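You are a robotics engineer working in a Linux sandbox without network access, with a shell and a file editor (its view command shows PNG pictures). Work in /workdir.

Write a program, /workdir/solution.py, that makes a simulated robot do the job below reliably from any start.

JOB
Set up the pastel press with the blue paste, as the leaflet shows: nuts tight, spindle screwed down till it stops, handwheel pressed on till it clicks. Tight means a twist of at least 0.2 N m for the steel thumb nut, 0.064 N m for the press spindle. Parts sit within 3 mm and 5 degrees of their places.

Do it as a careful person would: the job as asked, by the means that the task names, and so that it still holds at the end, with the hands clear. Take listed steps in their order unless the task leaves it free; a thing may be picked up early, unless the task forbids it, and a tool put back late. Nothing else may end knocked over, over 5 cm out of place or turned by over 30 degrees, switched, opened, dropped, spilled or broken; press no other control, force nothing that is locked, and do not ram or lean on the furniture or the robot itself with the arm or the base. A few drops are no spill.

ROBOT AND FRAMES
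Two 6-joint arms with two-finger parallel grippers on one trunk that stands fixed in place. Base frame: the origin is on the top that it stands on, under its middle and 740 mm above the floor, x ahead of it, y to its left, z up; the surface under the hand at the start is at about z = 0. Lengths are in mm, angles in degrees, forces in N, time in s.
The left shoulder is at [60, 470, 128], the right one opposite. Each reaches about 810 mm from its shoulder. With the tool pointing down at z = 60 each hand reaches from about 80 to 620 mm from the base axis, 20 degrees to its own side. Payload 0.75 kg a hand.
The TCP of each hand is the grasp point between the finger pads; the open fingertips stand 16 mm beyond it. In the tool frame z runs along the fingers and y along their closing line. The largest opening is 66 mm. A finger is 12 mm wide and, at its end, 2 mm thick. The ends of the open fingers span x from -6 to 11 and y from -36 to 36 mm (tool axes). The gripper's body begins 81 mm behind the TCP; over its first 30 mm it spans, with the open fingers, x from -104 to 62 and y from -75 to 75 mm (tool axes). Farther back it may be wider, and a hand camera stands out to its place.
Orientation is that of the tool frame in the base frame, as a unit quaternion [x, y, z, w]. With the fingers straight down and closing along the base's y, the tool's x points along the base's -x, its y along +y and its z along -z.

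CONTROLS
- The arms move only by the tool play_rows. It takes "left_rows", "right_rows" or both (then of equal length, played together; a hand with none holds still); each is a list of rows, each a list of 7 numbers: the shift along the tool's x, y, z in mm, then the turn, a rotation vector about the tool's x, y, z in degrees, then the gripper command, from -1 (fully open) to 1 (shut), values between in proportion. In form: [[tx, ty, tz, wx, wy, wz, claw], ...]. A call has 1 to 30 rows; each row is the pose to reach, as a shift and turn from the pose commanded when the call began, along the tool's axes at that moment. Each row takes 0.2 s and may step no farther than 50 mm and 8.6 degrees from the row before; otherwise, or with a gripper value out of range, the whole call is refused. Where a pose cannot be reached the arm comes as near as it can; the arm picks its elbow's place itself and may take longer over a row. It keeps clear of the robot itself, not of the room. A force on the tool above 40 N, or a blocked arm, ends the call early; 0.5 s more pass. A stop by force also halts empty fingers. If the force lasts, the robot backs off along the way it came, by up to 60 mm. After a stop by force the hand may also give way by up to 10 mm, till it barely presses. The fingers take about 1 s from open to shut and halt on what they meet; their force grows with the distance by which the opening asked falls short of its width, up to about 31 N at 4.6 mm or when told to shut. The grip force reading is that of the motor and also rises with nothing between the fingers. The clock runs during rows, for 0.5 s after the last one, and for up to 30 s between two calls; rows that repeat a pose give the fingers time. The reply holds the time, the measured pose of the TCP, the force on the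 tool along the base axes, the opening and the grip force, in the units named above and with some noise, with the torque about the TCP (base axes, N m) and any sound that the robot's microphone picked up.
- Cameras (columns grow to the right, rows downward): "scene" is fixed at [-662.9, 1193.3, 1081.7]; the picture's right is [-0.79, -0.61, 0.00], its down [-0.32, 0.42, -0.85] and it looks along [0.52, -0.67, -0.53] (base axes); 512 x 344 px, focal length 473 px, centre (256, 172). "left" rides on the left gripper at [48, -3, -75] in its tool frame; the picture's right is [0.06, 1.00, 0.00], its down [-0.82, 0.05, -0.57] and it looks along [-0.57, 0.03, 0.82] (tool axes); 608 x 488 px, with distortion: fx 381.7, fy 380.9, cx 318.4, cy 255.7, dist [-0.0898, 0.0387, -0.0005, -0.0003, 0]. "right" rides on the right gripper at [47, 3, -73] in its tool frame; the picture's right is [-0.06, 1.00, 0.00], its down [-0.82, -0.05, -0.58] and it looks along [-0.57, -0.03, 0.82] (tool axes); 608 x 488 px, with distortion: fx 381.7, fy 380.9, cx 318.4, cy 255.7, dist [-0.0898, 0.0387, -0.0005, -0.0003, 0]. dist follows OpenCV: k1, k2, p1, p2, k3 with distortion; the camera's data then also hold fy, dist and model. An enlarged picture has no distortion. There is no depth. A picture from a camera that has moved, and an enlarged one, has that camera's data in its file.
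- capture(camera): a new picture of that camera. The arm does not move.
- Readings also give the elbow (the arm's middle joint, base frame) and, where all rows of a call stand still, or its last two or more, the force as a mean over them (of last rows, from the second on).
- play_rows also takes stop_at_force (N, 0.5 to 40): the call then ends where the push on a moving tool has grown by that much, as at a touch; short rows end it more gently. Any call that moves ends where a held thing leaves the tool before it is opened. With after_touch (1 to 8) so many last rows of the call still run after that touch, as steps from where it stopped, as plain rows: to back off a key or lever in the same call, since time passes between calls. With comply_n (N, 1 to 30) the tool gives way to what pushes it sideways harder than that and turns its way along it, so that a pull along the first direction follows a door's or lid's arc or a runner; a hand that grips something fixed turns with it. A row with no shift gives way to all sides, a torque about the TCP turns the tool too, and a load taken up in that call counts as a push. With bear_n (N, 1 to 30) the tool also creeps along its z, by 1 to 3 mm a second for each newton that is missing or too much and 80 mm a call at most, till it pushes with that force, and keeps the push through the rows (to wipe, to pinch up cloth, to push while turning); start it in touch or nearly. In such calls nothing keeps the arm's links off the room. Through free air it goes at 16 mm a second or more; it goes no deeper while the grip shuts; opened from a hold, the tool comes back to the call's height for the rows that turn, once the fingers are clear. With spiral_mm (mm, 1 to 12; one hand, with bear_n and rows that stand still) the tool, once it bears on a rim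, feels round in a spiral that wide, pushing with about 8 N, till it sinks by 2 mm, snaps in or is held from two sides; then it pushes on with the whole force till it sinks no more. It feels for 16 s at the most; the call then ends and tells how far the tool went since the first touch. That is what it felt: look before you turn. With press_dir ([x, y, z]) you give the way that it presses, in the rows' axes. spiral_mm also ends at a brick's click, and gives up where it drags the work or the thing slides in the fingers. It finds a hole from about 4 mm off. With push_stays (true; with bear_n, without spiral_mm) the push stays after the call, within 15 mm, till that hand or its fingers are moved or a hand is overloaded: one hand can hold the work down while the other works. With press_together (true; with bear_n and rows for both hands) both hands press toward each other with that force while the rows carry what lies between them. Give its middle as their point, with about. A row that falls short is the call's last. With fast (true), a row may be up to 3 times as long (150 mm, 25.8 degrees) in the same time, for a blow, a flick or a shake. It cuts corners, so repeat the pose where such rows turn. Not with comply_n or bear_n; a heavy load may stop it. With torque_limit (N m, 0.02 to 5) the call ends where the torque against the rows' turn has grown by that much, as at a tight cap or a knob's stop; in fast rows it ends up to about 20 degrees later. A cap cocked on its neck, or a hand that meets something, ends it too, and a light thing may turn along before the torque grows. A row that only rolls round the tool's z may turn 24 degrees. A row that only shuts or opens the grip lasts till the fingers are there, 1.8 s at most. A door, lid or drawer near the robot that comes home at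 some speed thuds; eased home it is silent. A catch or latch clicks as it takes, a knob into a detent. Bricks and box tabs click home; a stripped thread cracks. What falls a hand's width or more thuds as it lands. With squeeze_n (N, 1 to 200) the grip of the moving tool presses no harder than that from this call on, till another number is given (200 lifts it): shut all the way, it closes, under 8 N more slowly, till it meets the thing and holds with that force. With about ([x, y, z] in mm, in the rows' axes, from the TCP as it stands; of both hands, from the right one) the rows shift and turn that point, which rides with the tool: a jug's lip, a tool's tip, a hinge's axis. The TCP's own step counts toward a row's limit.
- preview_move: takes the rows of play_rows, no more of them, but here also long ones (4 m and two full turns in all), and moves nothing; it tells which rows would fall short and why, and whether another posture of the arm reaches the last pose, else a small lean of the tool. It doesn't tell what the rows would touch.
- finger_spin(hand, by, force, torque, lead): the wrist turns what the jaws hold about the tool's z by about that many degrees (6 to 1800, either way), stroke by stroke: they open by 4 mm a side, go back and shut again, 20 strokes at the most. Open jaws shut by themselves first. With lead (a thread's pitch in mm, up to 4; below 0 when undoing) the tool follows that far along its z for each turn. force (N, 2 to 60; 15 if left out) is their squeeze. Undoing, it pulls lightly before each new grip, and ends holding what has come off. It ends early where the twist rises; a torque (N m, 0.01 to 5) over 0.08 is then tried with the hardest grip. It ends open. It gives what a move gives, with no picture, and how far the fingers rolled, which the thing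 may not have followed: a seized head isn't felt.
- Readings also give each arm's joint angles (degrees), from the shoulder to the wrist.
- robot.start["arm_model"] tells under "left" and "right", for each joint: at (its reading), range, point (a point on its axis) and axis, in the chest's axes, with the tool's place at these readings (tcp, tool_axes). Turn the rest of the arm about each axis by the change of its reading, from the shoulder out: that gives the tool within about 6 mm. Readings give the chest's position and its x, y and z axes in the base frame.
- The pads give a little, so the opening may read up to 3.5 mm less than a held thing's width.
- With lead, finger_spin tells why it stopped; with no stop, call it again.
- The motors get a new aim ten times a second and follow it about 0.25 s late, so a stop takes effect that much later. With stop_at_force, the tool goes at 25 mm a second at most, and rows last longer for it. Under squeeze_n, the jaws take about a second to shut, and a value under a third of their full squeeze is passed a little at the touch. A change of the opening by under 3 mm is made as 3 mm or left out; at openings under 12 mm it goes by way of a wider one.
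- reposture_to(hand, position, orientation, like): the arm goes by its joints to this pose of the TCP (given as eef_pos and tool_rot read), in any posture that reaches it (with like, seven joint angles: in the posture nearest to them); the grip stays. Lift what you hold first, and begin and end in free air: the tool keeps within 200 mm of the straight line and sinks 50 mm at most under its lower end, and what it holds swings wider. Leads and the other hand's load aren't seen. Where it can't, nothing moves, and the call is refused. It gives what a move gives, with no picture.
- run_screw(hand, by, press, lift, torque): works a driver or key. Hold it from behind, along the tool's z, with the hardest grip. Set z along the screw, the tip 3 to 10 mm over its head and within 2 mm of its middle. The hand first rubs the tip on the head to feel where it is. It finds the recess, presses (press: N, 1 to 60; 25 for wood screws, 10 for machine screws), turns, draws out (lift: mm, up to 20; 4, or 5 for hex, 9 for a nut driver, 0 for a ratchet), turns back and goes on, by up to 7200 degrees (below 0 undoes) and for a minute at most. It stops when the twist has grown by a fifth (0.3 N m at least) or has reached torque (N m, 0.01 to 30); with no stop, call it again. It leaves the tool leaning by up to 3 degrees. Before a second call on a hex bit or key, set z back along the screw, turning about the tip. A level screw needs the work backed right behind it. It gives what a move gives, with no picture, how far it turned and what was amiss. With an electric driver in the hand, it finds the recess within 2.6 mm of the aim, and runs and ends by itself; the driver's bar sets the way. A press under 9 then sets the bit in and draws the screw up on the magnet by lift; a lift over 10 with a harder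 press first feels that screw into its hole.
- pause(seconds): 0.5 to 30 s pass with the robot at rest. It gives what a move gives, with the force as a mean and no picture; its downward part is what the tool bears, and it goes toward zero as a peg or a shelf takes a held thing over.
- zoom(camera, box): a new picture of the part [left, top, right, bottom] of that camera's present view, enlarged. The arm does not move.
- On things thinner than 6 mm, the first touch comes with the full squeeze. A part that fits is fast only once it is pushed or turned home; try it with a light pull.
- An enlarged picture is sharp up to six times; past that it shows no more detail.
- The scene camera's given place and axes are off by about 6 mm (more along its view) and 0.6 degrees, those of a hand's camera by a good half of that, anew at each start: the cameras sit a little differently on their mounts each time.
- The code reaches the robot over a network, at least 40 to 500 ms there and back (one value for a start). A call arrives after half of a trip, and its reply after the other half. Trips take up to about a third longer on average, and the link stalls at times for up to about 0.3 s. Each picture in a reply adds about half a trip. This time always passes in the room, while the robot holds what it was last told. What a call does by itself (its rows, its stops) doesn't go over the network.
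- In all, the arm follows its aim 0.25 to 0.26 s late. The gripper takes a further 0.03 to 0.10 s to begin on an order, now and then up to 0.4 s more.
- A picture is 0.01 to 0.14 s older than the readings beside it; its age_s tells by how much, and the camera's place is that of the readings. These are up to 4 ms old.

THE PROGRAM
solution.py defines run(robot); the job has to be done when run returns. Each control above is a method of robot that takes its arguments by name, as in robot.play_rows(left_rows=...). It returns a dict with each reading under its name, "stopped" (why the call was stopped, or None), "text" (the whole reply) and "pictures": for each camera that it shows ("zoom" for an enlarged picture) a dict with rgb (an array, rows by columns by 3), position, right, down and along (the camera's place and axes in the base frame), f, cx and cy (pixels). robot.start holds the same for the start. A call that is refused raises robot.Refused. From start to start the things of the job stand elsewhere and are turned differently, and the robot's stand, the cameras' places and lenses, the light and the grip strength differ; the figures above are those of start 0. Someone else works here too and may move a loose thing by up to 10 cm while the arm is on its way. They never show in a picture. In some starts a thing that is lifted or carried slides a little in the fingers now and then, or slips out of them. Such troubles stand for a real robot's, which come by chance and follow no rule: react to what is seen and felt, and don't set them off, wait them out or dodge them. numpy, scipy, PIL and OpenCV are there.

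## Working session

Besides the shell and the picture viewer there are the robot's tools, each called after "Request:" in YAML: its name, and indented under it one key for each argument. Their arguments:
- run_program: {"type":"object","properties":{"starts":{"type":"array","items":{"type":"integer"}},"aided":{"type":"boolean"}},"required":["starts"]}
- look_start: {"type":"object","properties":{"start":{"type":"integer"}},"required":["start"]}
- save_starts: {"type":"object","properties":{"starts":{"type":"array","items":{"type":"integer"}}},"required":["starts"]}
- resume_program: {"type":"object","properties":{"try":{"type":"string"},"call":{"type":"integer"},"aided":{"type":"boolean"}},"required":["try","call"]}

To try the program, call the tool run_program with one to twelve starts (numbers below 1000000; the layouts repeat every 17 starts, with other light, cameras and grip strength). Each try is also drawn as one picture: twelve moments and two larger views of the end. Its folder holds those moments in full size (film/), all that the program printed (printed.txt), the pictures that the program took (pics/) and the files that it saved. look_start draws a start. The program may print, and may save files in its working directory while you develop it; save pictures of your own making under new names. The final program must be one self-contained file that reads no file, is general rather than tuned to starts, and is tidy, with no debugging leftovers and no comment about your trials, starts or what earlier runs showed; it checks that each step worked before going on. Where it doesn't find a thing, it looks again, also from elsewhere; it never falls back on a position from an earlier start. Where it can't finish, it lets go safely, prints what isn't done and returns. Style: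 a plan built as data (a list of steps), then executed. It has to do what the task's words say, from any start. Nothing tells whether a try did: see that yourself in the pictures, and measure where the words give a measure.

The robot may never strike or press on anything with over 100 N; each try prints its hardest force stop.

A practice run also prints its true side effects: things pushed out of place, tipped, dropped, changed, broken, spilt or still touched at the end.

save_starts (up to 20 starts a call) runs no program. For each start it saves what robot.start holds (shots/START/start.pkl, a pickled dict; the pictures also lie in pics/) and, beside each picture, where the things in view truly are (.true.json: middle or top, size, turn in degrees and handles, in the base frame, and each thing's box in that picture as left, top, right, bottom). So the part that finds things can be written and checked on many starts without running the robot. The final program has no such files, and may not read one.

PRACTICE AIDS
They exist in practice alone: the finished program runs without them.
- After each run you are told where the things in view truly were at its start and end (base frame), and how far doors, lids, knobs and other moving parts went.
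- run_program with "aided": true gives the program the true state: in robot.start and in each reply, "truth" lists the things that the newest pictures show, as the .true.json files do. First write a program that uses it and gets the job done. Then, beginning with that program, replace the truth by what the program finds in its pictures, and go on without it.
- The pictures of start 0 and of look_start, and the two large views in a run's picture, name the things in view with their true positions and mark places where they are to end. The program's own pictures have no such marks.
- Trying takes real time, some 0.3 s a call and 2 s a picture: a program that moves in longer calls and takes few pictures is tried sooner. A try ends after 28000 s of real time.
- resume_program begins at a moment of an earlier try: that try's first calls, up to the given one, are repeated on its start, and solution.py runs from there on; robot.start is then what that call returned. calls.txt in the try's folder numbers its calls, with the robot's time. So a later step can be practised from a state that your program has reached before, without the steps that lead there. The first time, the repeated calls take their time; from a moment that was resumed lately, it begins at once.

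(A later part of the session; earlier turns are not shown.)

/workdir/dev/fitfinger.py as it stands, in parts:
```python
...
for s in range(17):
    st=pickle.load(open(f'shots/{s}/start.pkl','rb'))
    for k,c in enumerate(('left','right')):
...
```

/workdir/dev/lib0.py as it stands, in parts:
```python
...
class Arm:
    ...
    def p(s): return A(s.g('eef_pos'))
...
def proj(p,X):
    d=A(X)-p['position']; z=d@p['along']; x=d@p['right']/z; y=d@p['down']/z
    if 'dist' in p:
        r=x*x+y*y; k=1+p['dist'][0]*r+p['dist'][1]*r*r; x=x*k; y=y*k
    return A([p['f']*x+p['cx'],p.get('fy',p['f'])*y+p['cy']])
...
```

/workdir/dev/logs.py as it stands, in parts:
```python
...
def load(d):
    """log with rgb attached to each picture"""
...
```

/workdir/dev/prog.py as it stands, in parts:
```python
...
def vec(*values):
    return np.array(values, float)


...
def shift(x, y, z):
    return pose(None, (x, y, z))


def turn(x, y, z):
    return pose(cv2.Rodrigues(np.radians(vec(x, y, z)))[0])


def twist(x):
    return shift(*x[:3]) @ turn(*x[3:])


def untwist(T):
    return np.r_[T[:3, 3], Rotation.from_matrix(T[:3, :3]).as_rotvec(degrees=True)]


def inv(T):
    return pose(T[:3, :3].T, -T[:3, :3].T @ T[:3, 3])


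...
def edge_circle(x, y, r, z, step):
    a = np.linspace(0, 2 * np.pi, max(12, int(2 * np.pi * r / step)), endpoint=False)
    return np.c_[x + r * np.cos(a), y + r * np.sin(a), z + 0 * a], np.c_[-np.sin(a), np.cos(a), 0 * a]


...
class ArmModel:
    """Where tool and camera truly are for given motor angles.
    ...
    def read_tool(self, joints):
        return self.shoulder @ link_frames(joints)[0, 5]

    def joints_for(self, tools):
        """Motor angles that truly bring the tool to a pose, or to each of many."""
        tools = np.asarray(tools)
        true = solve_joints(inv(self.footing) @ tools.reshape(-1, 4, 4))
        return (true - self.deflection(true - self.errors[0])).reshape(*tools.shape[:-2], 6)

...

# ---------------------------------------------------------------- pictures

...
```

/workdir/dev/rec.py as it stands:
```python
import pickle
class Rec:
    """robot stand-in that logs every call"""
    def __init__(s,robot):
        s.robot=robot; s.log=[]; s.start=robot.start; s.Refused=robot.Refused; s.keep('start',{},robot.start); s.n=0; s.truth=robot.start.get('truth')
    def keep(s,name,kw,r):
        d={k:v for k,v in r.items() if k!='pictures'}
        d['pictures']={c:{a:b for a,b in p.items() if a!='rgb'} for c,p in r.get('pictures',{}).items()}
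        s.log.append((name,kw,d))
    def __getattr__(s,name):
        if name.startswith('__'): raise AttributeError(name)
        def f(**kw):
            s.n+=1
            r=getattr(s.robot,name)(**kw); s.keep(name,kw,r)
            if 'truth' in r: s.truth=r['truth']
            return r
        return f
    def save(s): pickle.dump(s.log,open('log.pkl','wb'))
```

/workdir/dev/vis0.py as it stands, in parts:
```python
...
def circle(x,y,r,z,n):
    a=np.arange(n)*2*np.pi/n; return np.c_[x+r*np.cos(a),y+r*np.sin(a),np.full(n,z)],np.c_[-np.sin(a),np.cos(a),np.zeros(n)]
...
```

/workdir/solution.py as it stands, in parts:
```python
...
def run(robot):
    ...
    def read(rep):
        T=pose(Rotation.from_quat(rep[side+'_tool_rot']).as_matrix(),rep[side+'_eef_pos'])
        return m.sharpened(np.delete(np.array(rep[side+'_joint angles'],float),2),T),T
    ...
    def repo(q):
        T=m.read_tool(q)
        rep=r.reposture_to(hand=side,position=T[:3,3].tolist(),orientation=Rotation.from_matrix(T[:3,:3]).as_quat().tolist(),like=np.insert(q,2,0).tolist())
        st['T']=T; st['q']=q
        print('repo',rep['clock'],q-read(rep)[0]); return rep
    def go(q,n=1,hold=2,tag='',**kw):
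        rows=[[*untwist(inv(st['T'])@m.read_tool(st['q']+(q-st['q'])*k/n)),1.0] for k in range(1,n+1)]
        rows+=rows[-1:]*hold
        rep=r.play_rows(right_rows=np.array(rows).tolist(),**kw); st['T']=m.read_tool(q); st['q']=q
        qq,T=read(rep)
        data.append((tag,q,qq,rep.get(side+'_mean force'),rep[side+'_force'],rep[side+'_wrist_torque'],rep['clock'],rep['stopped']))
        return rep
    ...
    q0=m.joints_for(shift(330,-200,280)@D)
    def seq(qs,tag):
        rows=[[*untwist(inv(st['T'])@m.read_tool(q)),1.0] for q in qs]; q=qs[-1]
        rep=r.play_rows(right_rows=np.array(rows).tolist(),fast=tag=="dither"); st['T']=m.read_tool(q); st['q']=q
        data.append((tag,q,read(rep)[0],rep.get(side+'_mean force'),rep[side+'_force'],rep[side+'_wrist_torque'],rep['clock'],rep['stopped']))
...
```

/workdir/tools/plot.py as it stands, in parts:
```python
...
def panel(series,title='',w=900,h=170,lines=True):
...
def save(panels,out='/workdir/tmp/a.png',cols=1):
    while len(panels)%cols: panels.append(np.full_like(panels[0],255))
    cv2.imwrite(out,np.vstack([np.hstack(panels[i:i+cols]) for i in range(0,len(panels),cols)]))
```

Request:
run_program:
  starts: [0]
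  aided: true

```text
start 0: the program ran to its end; ended at 272 s after 115 calls; force stops 0; side effects: none; picture: runs/011_start0/film.png
truly, at the start (base frame, mm): catch tray middle [188.0, 314.0, 8.0], turned 79.0 degrees; brass die middle [184.0, 103.0, 16.0], turned -112.0 degrees; steel barrel middle [279.0, 412.0, 35.0], turned 102.0 degrees; blue paste slug middle [280.0, 66.0, 23.0], turned 157.0 degrees; white piston middle [340.0, -91.0, 16.0], turned 156.0 degrees; red yoke middle [230.0, -422.0, 11.0], turned -2.0 degrees; steel thumb nut middle [258.0, -247.0, 8.0], turned -92.0 degrees; press spindle middle [30.0, -256.0, 37.0], turned 87.0 degrees; black handwheel middle [273.0, -543.0, 9.0], turned -156.0 degrees; press leaflet middle [509.0, 95.0, 133.0], turned -96.0 degrees
truly, at the end (base frame, mm): catch tray middle [188.0, 314.0, 8.0], turned 79.0 degrees; brass die middle [184.0, 103.0, 16.0], turned -112.0 degrees; steel barrel middle [279.0, 412.0, 35.0], turned 102.0 degrees; blue paste slug middle [280.0, 66.0, 23.0], turned 157.0 degrees; white piston middle [340.0, -91.0, 16.0], turned 156.0 degrees; red yoke middle [230.0, -422.0, 11.0], turned -2.0 degrees; steel thumb nut middle [258.0, -247.0, 8.0], turned -92.0 degrees; steel thumb nut middle [454.0, -313.0, 8.0], turned 108.0 degrees; press spindle middle [30.0, -256.0, 37.0], turned 87.0 degrees; black handwheel middle [273.0, -543.0, 9.0], turned -156.0 degrees; press leaflet middle [509.0, 95.0, 133.0], turned -96.0 degrees
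repo 1.3 [-0.14 -2.43  0.44 -0.26 -0.67 -0.07]
```

```bash
cd /workdir && rm -f tmp/a.png; python3 -c "
import pickle,numpy as np,sys; sys.path.insert(0,'tools'); from plot import *
q0,D=pickle.load(open('runs/011_start0/data.pkl','rb')); D=D[2:]
C=np.array([d[1] for d in D])-q0; Q=np.array([d[2] for d in D])-q0
save([panel([C[:,j],Q[:,j]],'j%d'%j,w=700,h=220) for j in range(6)],cols=2)
"
```

```text
(no output)
```

View /workdir/tmp/a.png

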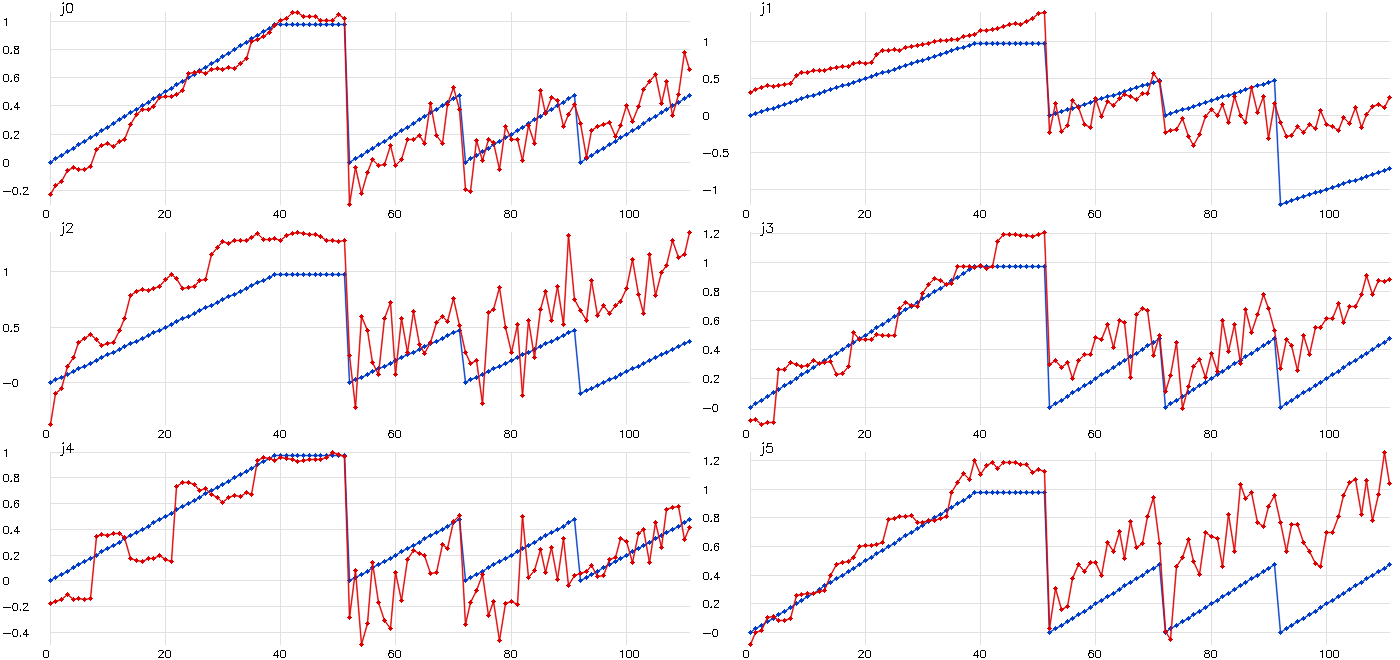

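```bash
cd /workdir && rm -f tmp/a.png; python3 -c "
import pickle,numpy as np,sys; sys.path[:0]=['tools','dev']; from plot import *; from prog import *
q0,D=pickle.load(open('runs/011_start0/data.pkl','rb')); D=D[2:]
m=ArmModel('right',np.eye(4)); T0=m.read_tool(q0); Z=turn(0,0,-45)[:3,:3]
def f(q):
    T=m.read_tool(q); return np.r_[Z@(T-T0)[:3,3],Z@untwist(T@inv(T0))[3:]]
C=np.array([f(d[1]) for d in D]); Q=np.array([f(d[2]) for d in D])
C[92:]=[f(d[1]-vec(0,-1.2,-.1,0,0,0)) for d in D[92:]]
F=np.array([Z@d[4] for d in D]); M=np.array([Z@d[5] for d in D])
save([panel([Q[:,j]-C[:,j]],'radial,tang,z,rot rad,rot tang,rot z'.split(',')[j],w=700,h=180) for j in range(6)]+[panel(list(F.T),'F',w=700,h=180),panel(list(M.T),'M',w=700,h=180)],cols=2)
"
```

```text
(no output)
```

View /workdir/tmp/a.png

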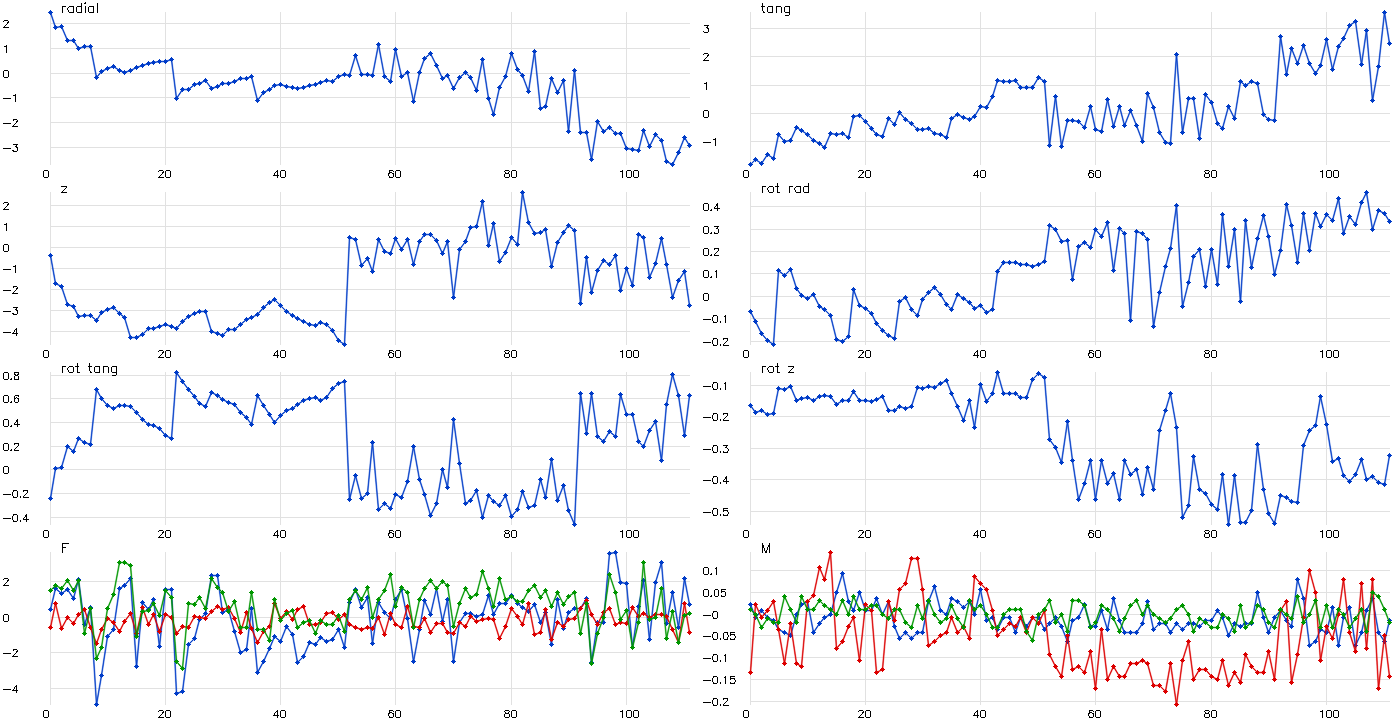

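```bash
cd /workdir && rm -f tmp/a.png; python3 - <<'EOF'
import pickle,numpy as np,sys,cv2; sys.path[:0]=['tools','dev']
from lib0 import proj
from prog import *
ims=[]
for s in (0,2,5,7,9,13):
    st=pickle.load(open(f'shots/{s}/start.pkl','rb')); p=st['pictures']['scene']
    for k in ('position','right','down','along'): p[k]=np.array(p[k])
    im=cv2.resize(np.array(p['rgb'])[:,:,::-1].astype(np.uint8),None,fx=1.25,fy=1.25,interpolation=cv2.INTER_CUBIC)
    def dots(P,c):
        for X in P:
            u=proj(p,X)*1.25; cv2.circle(im,(int(u[0]),int(u[1])),1,c,-1)
    dots([(-0.4*(z-50),0,z) for z in range(50,500,25)],(0,0,255))
    dots(edge_circle(0,0,55,0,20)[0],(0,255,255))
    for y in (470,-470):
        dots(edge_circle(60,y,105,0,25)[0],(0,255,255)); dots(edge_circle(60,y,65,80,25)[0],(255,255,0)); dots(edge_circle(60,y,55,150,25)[0],(0,255,0))
    ims.append(im)
cv2.imwrite('tmp/a.png',np.vstack([np.hstack(ims[:3]),np.hstack(ims[3:])]))
EOF
```

```text
(no output)
```

View /workdir/tmp/a.png

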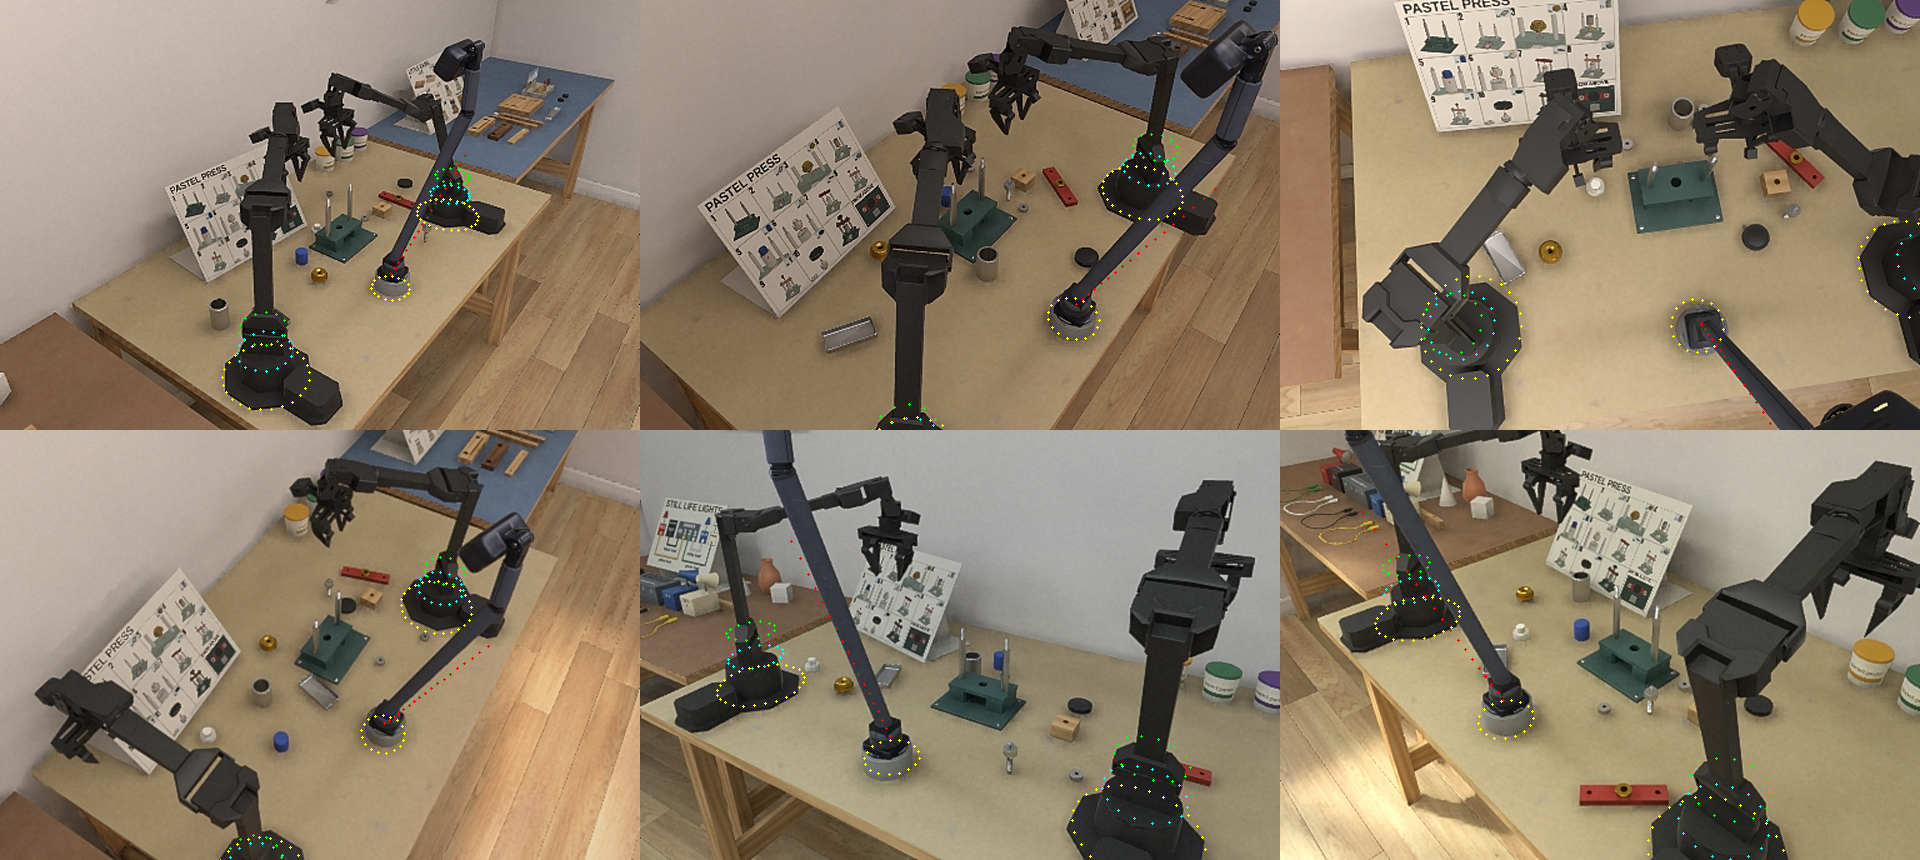

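```bash
cd /workdir && python3 - <<'EOF'
s=open('solution.py').read()
i=s.index("    def seq(qs,tag):")
s=s[:i]+'''    q0=m.joints_for(shift(330,-150,260)@turn(0,0,50)@D)
    repo(q0-3); go(q0-1); go(q0)
    T=m.read_tool(q0)
    def step(x,n,rows=3):
        nonlocal T
        for k in range(n):
            rep=r.play_rows(right_rows=[[*x,1.0]]*rows); T=T@twist(x)
            data.append(('c',m.joints_for(T),read(rep)[0],rep.get(side+'_mean force'),rep[side+'_force'],rep[side+'_wrist_torque'],rep['clock'],rep['stopped']))
    step([-.2,0,0,0,0,0],40); step([0,.2,0,0,0,0],40); step([0,0,.2,0,0,0],30); step([0,0,0,0,.06,0],40); step([0,0,0,0,0,0],30)
    pickle.dump((q0,data),open('data.pkl','wb')); r.save()
'''
open('solution.py','w').write(s)
EOF
```

```text
(no output)
```

Request:
run_program:
  starts: [0]
  aided: true

```text
start 0: the program ran to its end; ended at 264 s after 183 calls; force stops 0; side effects: none; picture: runs/012_start0/film.png
truly, at the start (base frame, mm): catch tray middle [188.0, 314.0, 8.0], turned 79.0 degrees; brass die middle [184.0, 103.0, 16.0], turned -112.0 degrees; steel barrel middle [279.0, 412.0, 35.0], turned 102.0 degrees; blue paste slug middle [280.0, 66.0, 23.0], turned 157.0 degrees; white piston middle [340.0, -91.0, 16.0], turned 156.0 degrees; red yoke middle [230.0, -422.0, 11.0], turned -2.0 degrees; steel thumb nut middle [258.0, -247.0, 8.0], turned -92.0 degrees; press spindle middle [30.0, -256.0, 37.0], turned 87.0 degrees; black handwheel middle [273.0, -543.0, 9.0], turned -156.0 degrees; press leaflet middle [509.0, 95.0, 133.0], turned -96.0 degrees
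truly, at the end (base frame, mm): catch tray middle [188.0, 314.0, 8.0], turned 79.0 degrees; brass die middle [184.0, 103.0, 16.0], turned -112.0 degrees; steel barrel middle [279.0, 412.0, 35.0], turned 102.0 degrees; blue paste slug middle [280.0, 66.0, 23.0], turned 157.0 degrees; white piston middle [340.0, -91.0, 16.0], turned 156.0 degrees; red yoke middle [230.0, -422.0, 11.0], turned -2.0 degrees; steel thumb nut middle [258.0, -247.0, 8.0], turned -92.0 degrees; steel thumb nut middle [454.0, -313.0, 8.0], turned 108.0 degrees; press spindle middle [30.0, -256.0, 37.0], turned 87.0 degrees; black handwheel middle [273.0, -543.0, 9.0], turned -156.0 degrees; press leaflet middle [509.0, 95.0, 133.0], turned -96.0 degrees
repo 1.7 [-0.21 -2.31  0.14 -0.11 -0.22 -0.28]
```

```bash
cd /workdir && rm -f tmp/a.png; python3 -c "
import pickle,numpy as np,sys; sys.path[:0]=['tools','dev']; from plot import *; from prog import *
q0,D=pickle.load(open('runs/012_start0/data.pkl','rb')); D=D[2:]
m=ArmModel('right',np.eye(4)); T0=m.read_tool(q0); Z=turn(0,0,-50)[:3,:3]
def f(q):
    T=m.read_tool(q); return np.r_[Z@(T-T0)[:3,3],Z@untwist(T@inv(T0))[3:]]
C=np.array([f(d[1]) for d in D]); Q=np.array([f(d[2]) for d in D])
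F=np.array([Z@d[3] for d in D]); M=np.array([Z@d[5] for d in D])
CJ=np.array([d[1] for d in D])-q0; QJ=np.array([d[2] for d in D])-q0
P=[panel([C[:,j],Q[:,j]],'radial,tang,z,rot rad,rot tang,rot z'.split(',')[j],w=500,h=180) for j in range(6)]+[panel([CJ[:,j],QJ[:,j]],'j%d'%j,w=500,h=180) for j in range(6)]+[panel(list(F.T),'F',w=500,h=180),panel(list(M.T),'M',w=500,h=180)]
save(P,cols=3)
"
```

```text
(no output)
```

View /workdir/tmp/a.png

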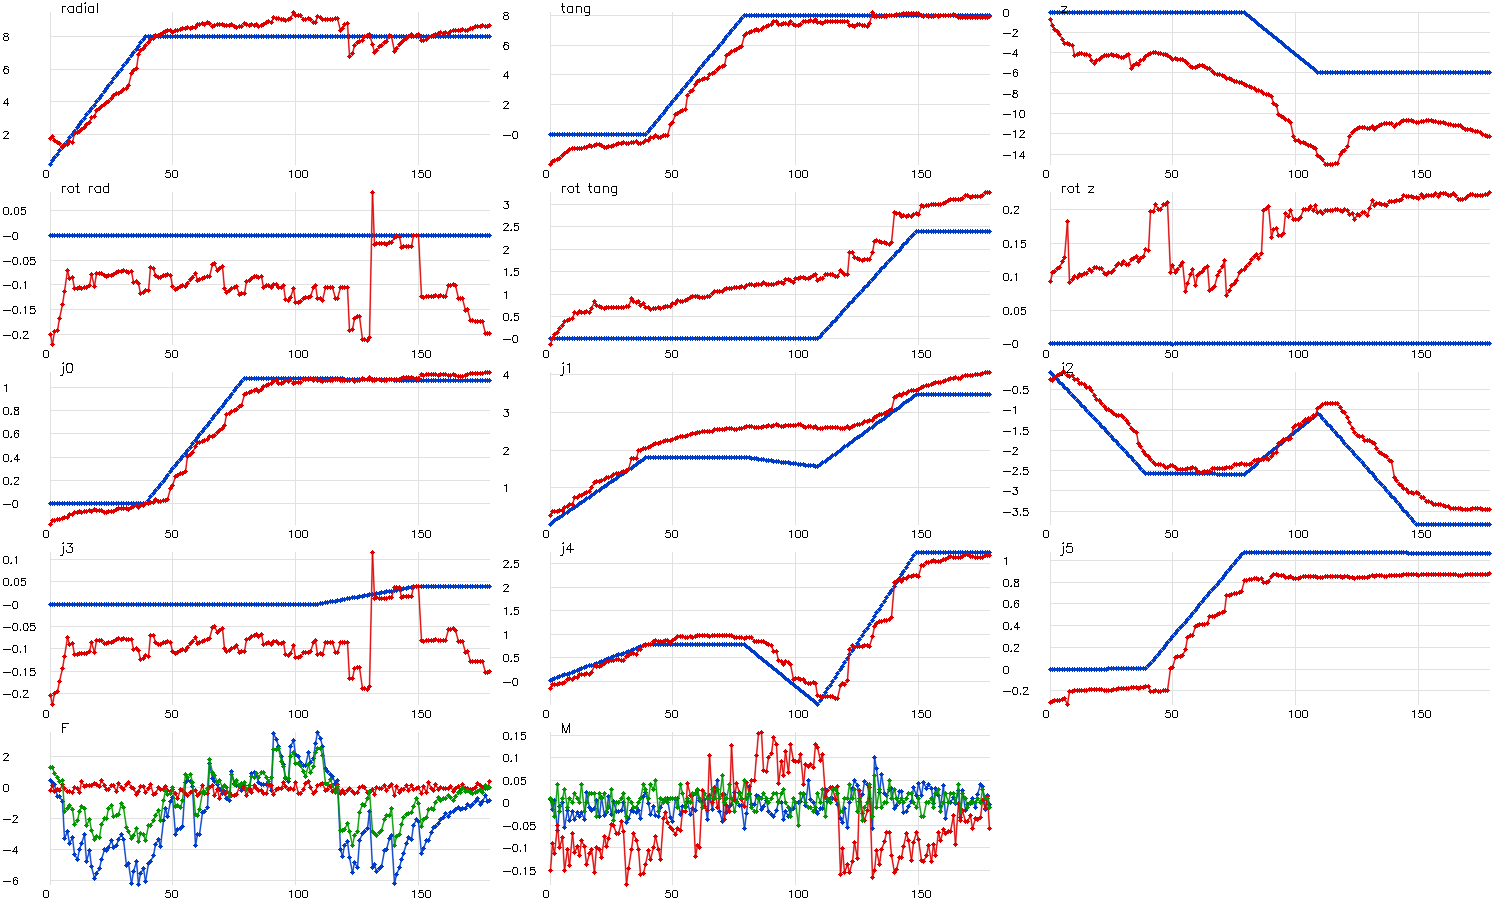

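```bash
cd /workdir && python3 - <<'EOF'
s=open('solution.py').read()
s=s.replace("right_rows=[[*x,1.0]]*rows)","right_rows=[[*x[:5],1.5,1.0],[*x,1.0]])")
s=s.replace("step([-.2,0,0,0,0,0],40); step([0,.2,0,0,0,0],40); step([0,0,.2,0,0,0],30); step([0,0,0,0,.06,0],40); step([0,0,0,0,0,0],30)","step([-.2,0,0,0,0,0],25); step([0,.2,0,0,0,0],25); step([0,0,0,0,.06,0],30)")
s=s.replace("    pickle.dump((q0,data)","""    for q4 in (90,100,110,118,124):
        out=[]
        for q5 in (130,140,150,160,170,-140,-150,-160,-170):
            qs=[q0+(vec(45,0,70,0,q4,q5)-q0)*k/4 for k in (1,2,3,4)]
            t=r.preview_move(right_rows=[[*map(float,untwist(inv(T)@m.read_tool(q))),1.0] for q in qs])['text']
            out.append('ok' if 'every' in t else 'NO'); last=t if 'every' not in t else None
        print(q4,out,last)
    pickle.dump((q0,data)""")
open('solution.py','w').write(s)
EOF
cat > tmp/pl.py <<'EOF'
import pickle,numpy as np,sys; sys.path[:0]=['tools','dev']; from plot import *; from prog import *
q0,D=pickle.load(open(sys.argv[1]+'/data.pkl','rb')); D=D[2:]
m=ArmModel('right',np.eye(4)); T0=m.read_tool(q0); Z=turn(0,0,-50)[:3,:3]
def f(q):
    T=m.read_tool(q); return np.r_[Z@(T-T0)[:3,3],Z@untwist(T@inv(T0))[3:]]
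C=np.array([f(d[1]) for d in D]); Q=np.array([f(d[2]) for d in D])
CJ=np.array([d[1] for d in D])-q0; QJ=np.array([d[2] for d in D])-q0
P=[panel([C[:,j],Q[:,j]],'radial,tang,z,rot rad,rot tang,rot z'.split(',')[j],w=400,h=160) for j in range(6)]+[panel([CJ[:,j],QJ[:,j]],'j%d'%j,w=400,h=160) for j in range(6)]
save(P,cols=3)
EOF
```

```text
(no output)
```

Request:
run_program:
  starts: [0]
  aided: true

```text
start 0: the program ran to its end; ended at 120 s after 128 calls; force stops 0; side effects: none; picture: runs/013_start0/film.png
truly, at the start (base frame, mm): catch tray middle [188.0, 314.0, 8.0], turned 79.0 degrees; brass die middle [184.0, 103.0, 16.0], turned -112.0 degrees; steel barrel middle [279.0, 412.0, 35.0], turned 102.0 degrees; blue paste slug middle [280.0, 66.0, 23.0], turned 157.0 degrees; white piston middle [340.0, -91.0, 16.0], turned 156.0 degrees; red yoke middle [230.0, -422.0, 11.0], turned -2.0 degrees; steel thumb nut middle [258.0, -247.0, 8.0], turned -92.0 degrees; press spindle middle [30.0, -256.0, 37.0], turned 87.0 degrees; black handwheel middle [273.0, -543.0, 9.0], turned -156.0 degrees; press leaflet middle [509.0, 95.0, 133.0], turned -96.0 degrees
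truly, at the end (base frame, mm): catch tray middle [188.0, 314.0, 8.0], turned 79.0 degrees; brass die middle [184.0, 103.0, 16.0], turned -112.0 degrees; steel barrel middle [279.0, 412.0, 35.0], turned 102.0 degrees; blue paste slug middle [280.0, 66.0, 23.0], turned 157.0 degrees; white piston middle [340.0, -91.0, 16.0], turned 156.0 degrees; red yoke middle [230.0, -422.0, 11.0], turned -2.0 degrees; steel thumb nut middle [258.0, -247.0, 8.0], turned -92.0 degrees; steel thumb nut middle [454.0, -313.0, 8.0], turned 108.0 degrees; press spindle middle [30.0, -256.0, 37.0], turned 87.0 degrees; black handwheel middle [273.0, -543.0, 9.0], turned -156.0 degrees; press leaflet middle [509.0, 95.0, 133.0], turned -96.0 degrees
repo 1.7 [-0.37 -2.36  0.17  0.08 -0.36 -0.54]
90 ['ok', 'ok', 'ok', 'ok', 'ok', 'ok', 'ok', 'ok', 'ok'] None
100 ['ok', 'ok', 'ok', 'ok', 'ok', 'ok', 'ok', 'ok', 'ok'] None
110 ['ok', 'ok', 'ok', 'ok', 'ok', 'ok', 'ok', 'ok', 'ok'] None
118 ['ok', 'ok', 'ok', 'ok', 'ok', 'ok', 'ok', 'ok', 'ok'] None
124 ['ok', 'ok', 'ok', 'ok', 'ok', 'ok', 'ok', 'ok', 'ok'] None
```

```bash
cd /workdir && rm -f tmp/a.png; python3 tmp/pl.py runs/013_start0
```

```text
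(no output)
```

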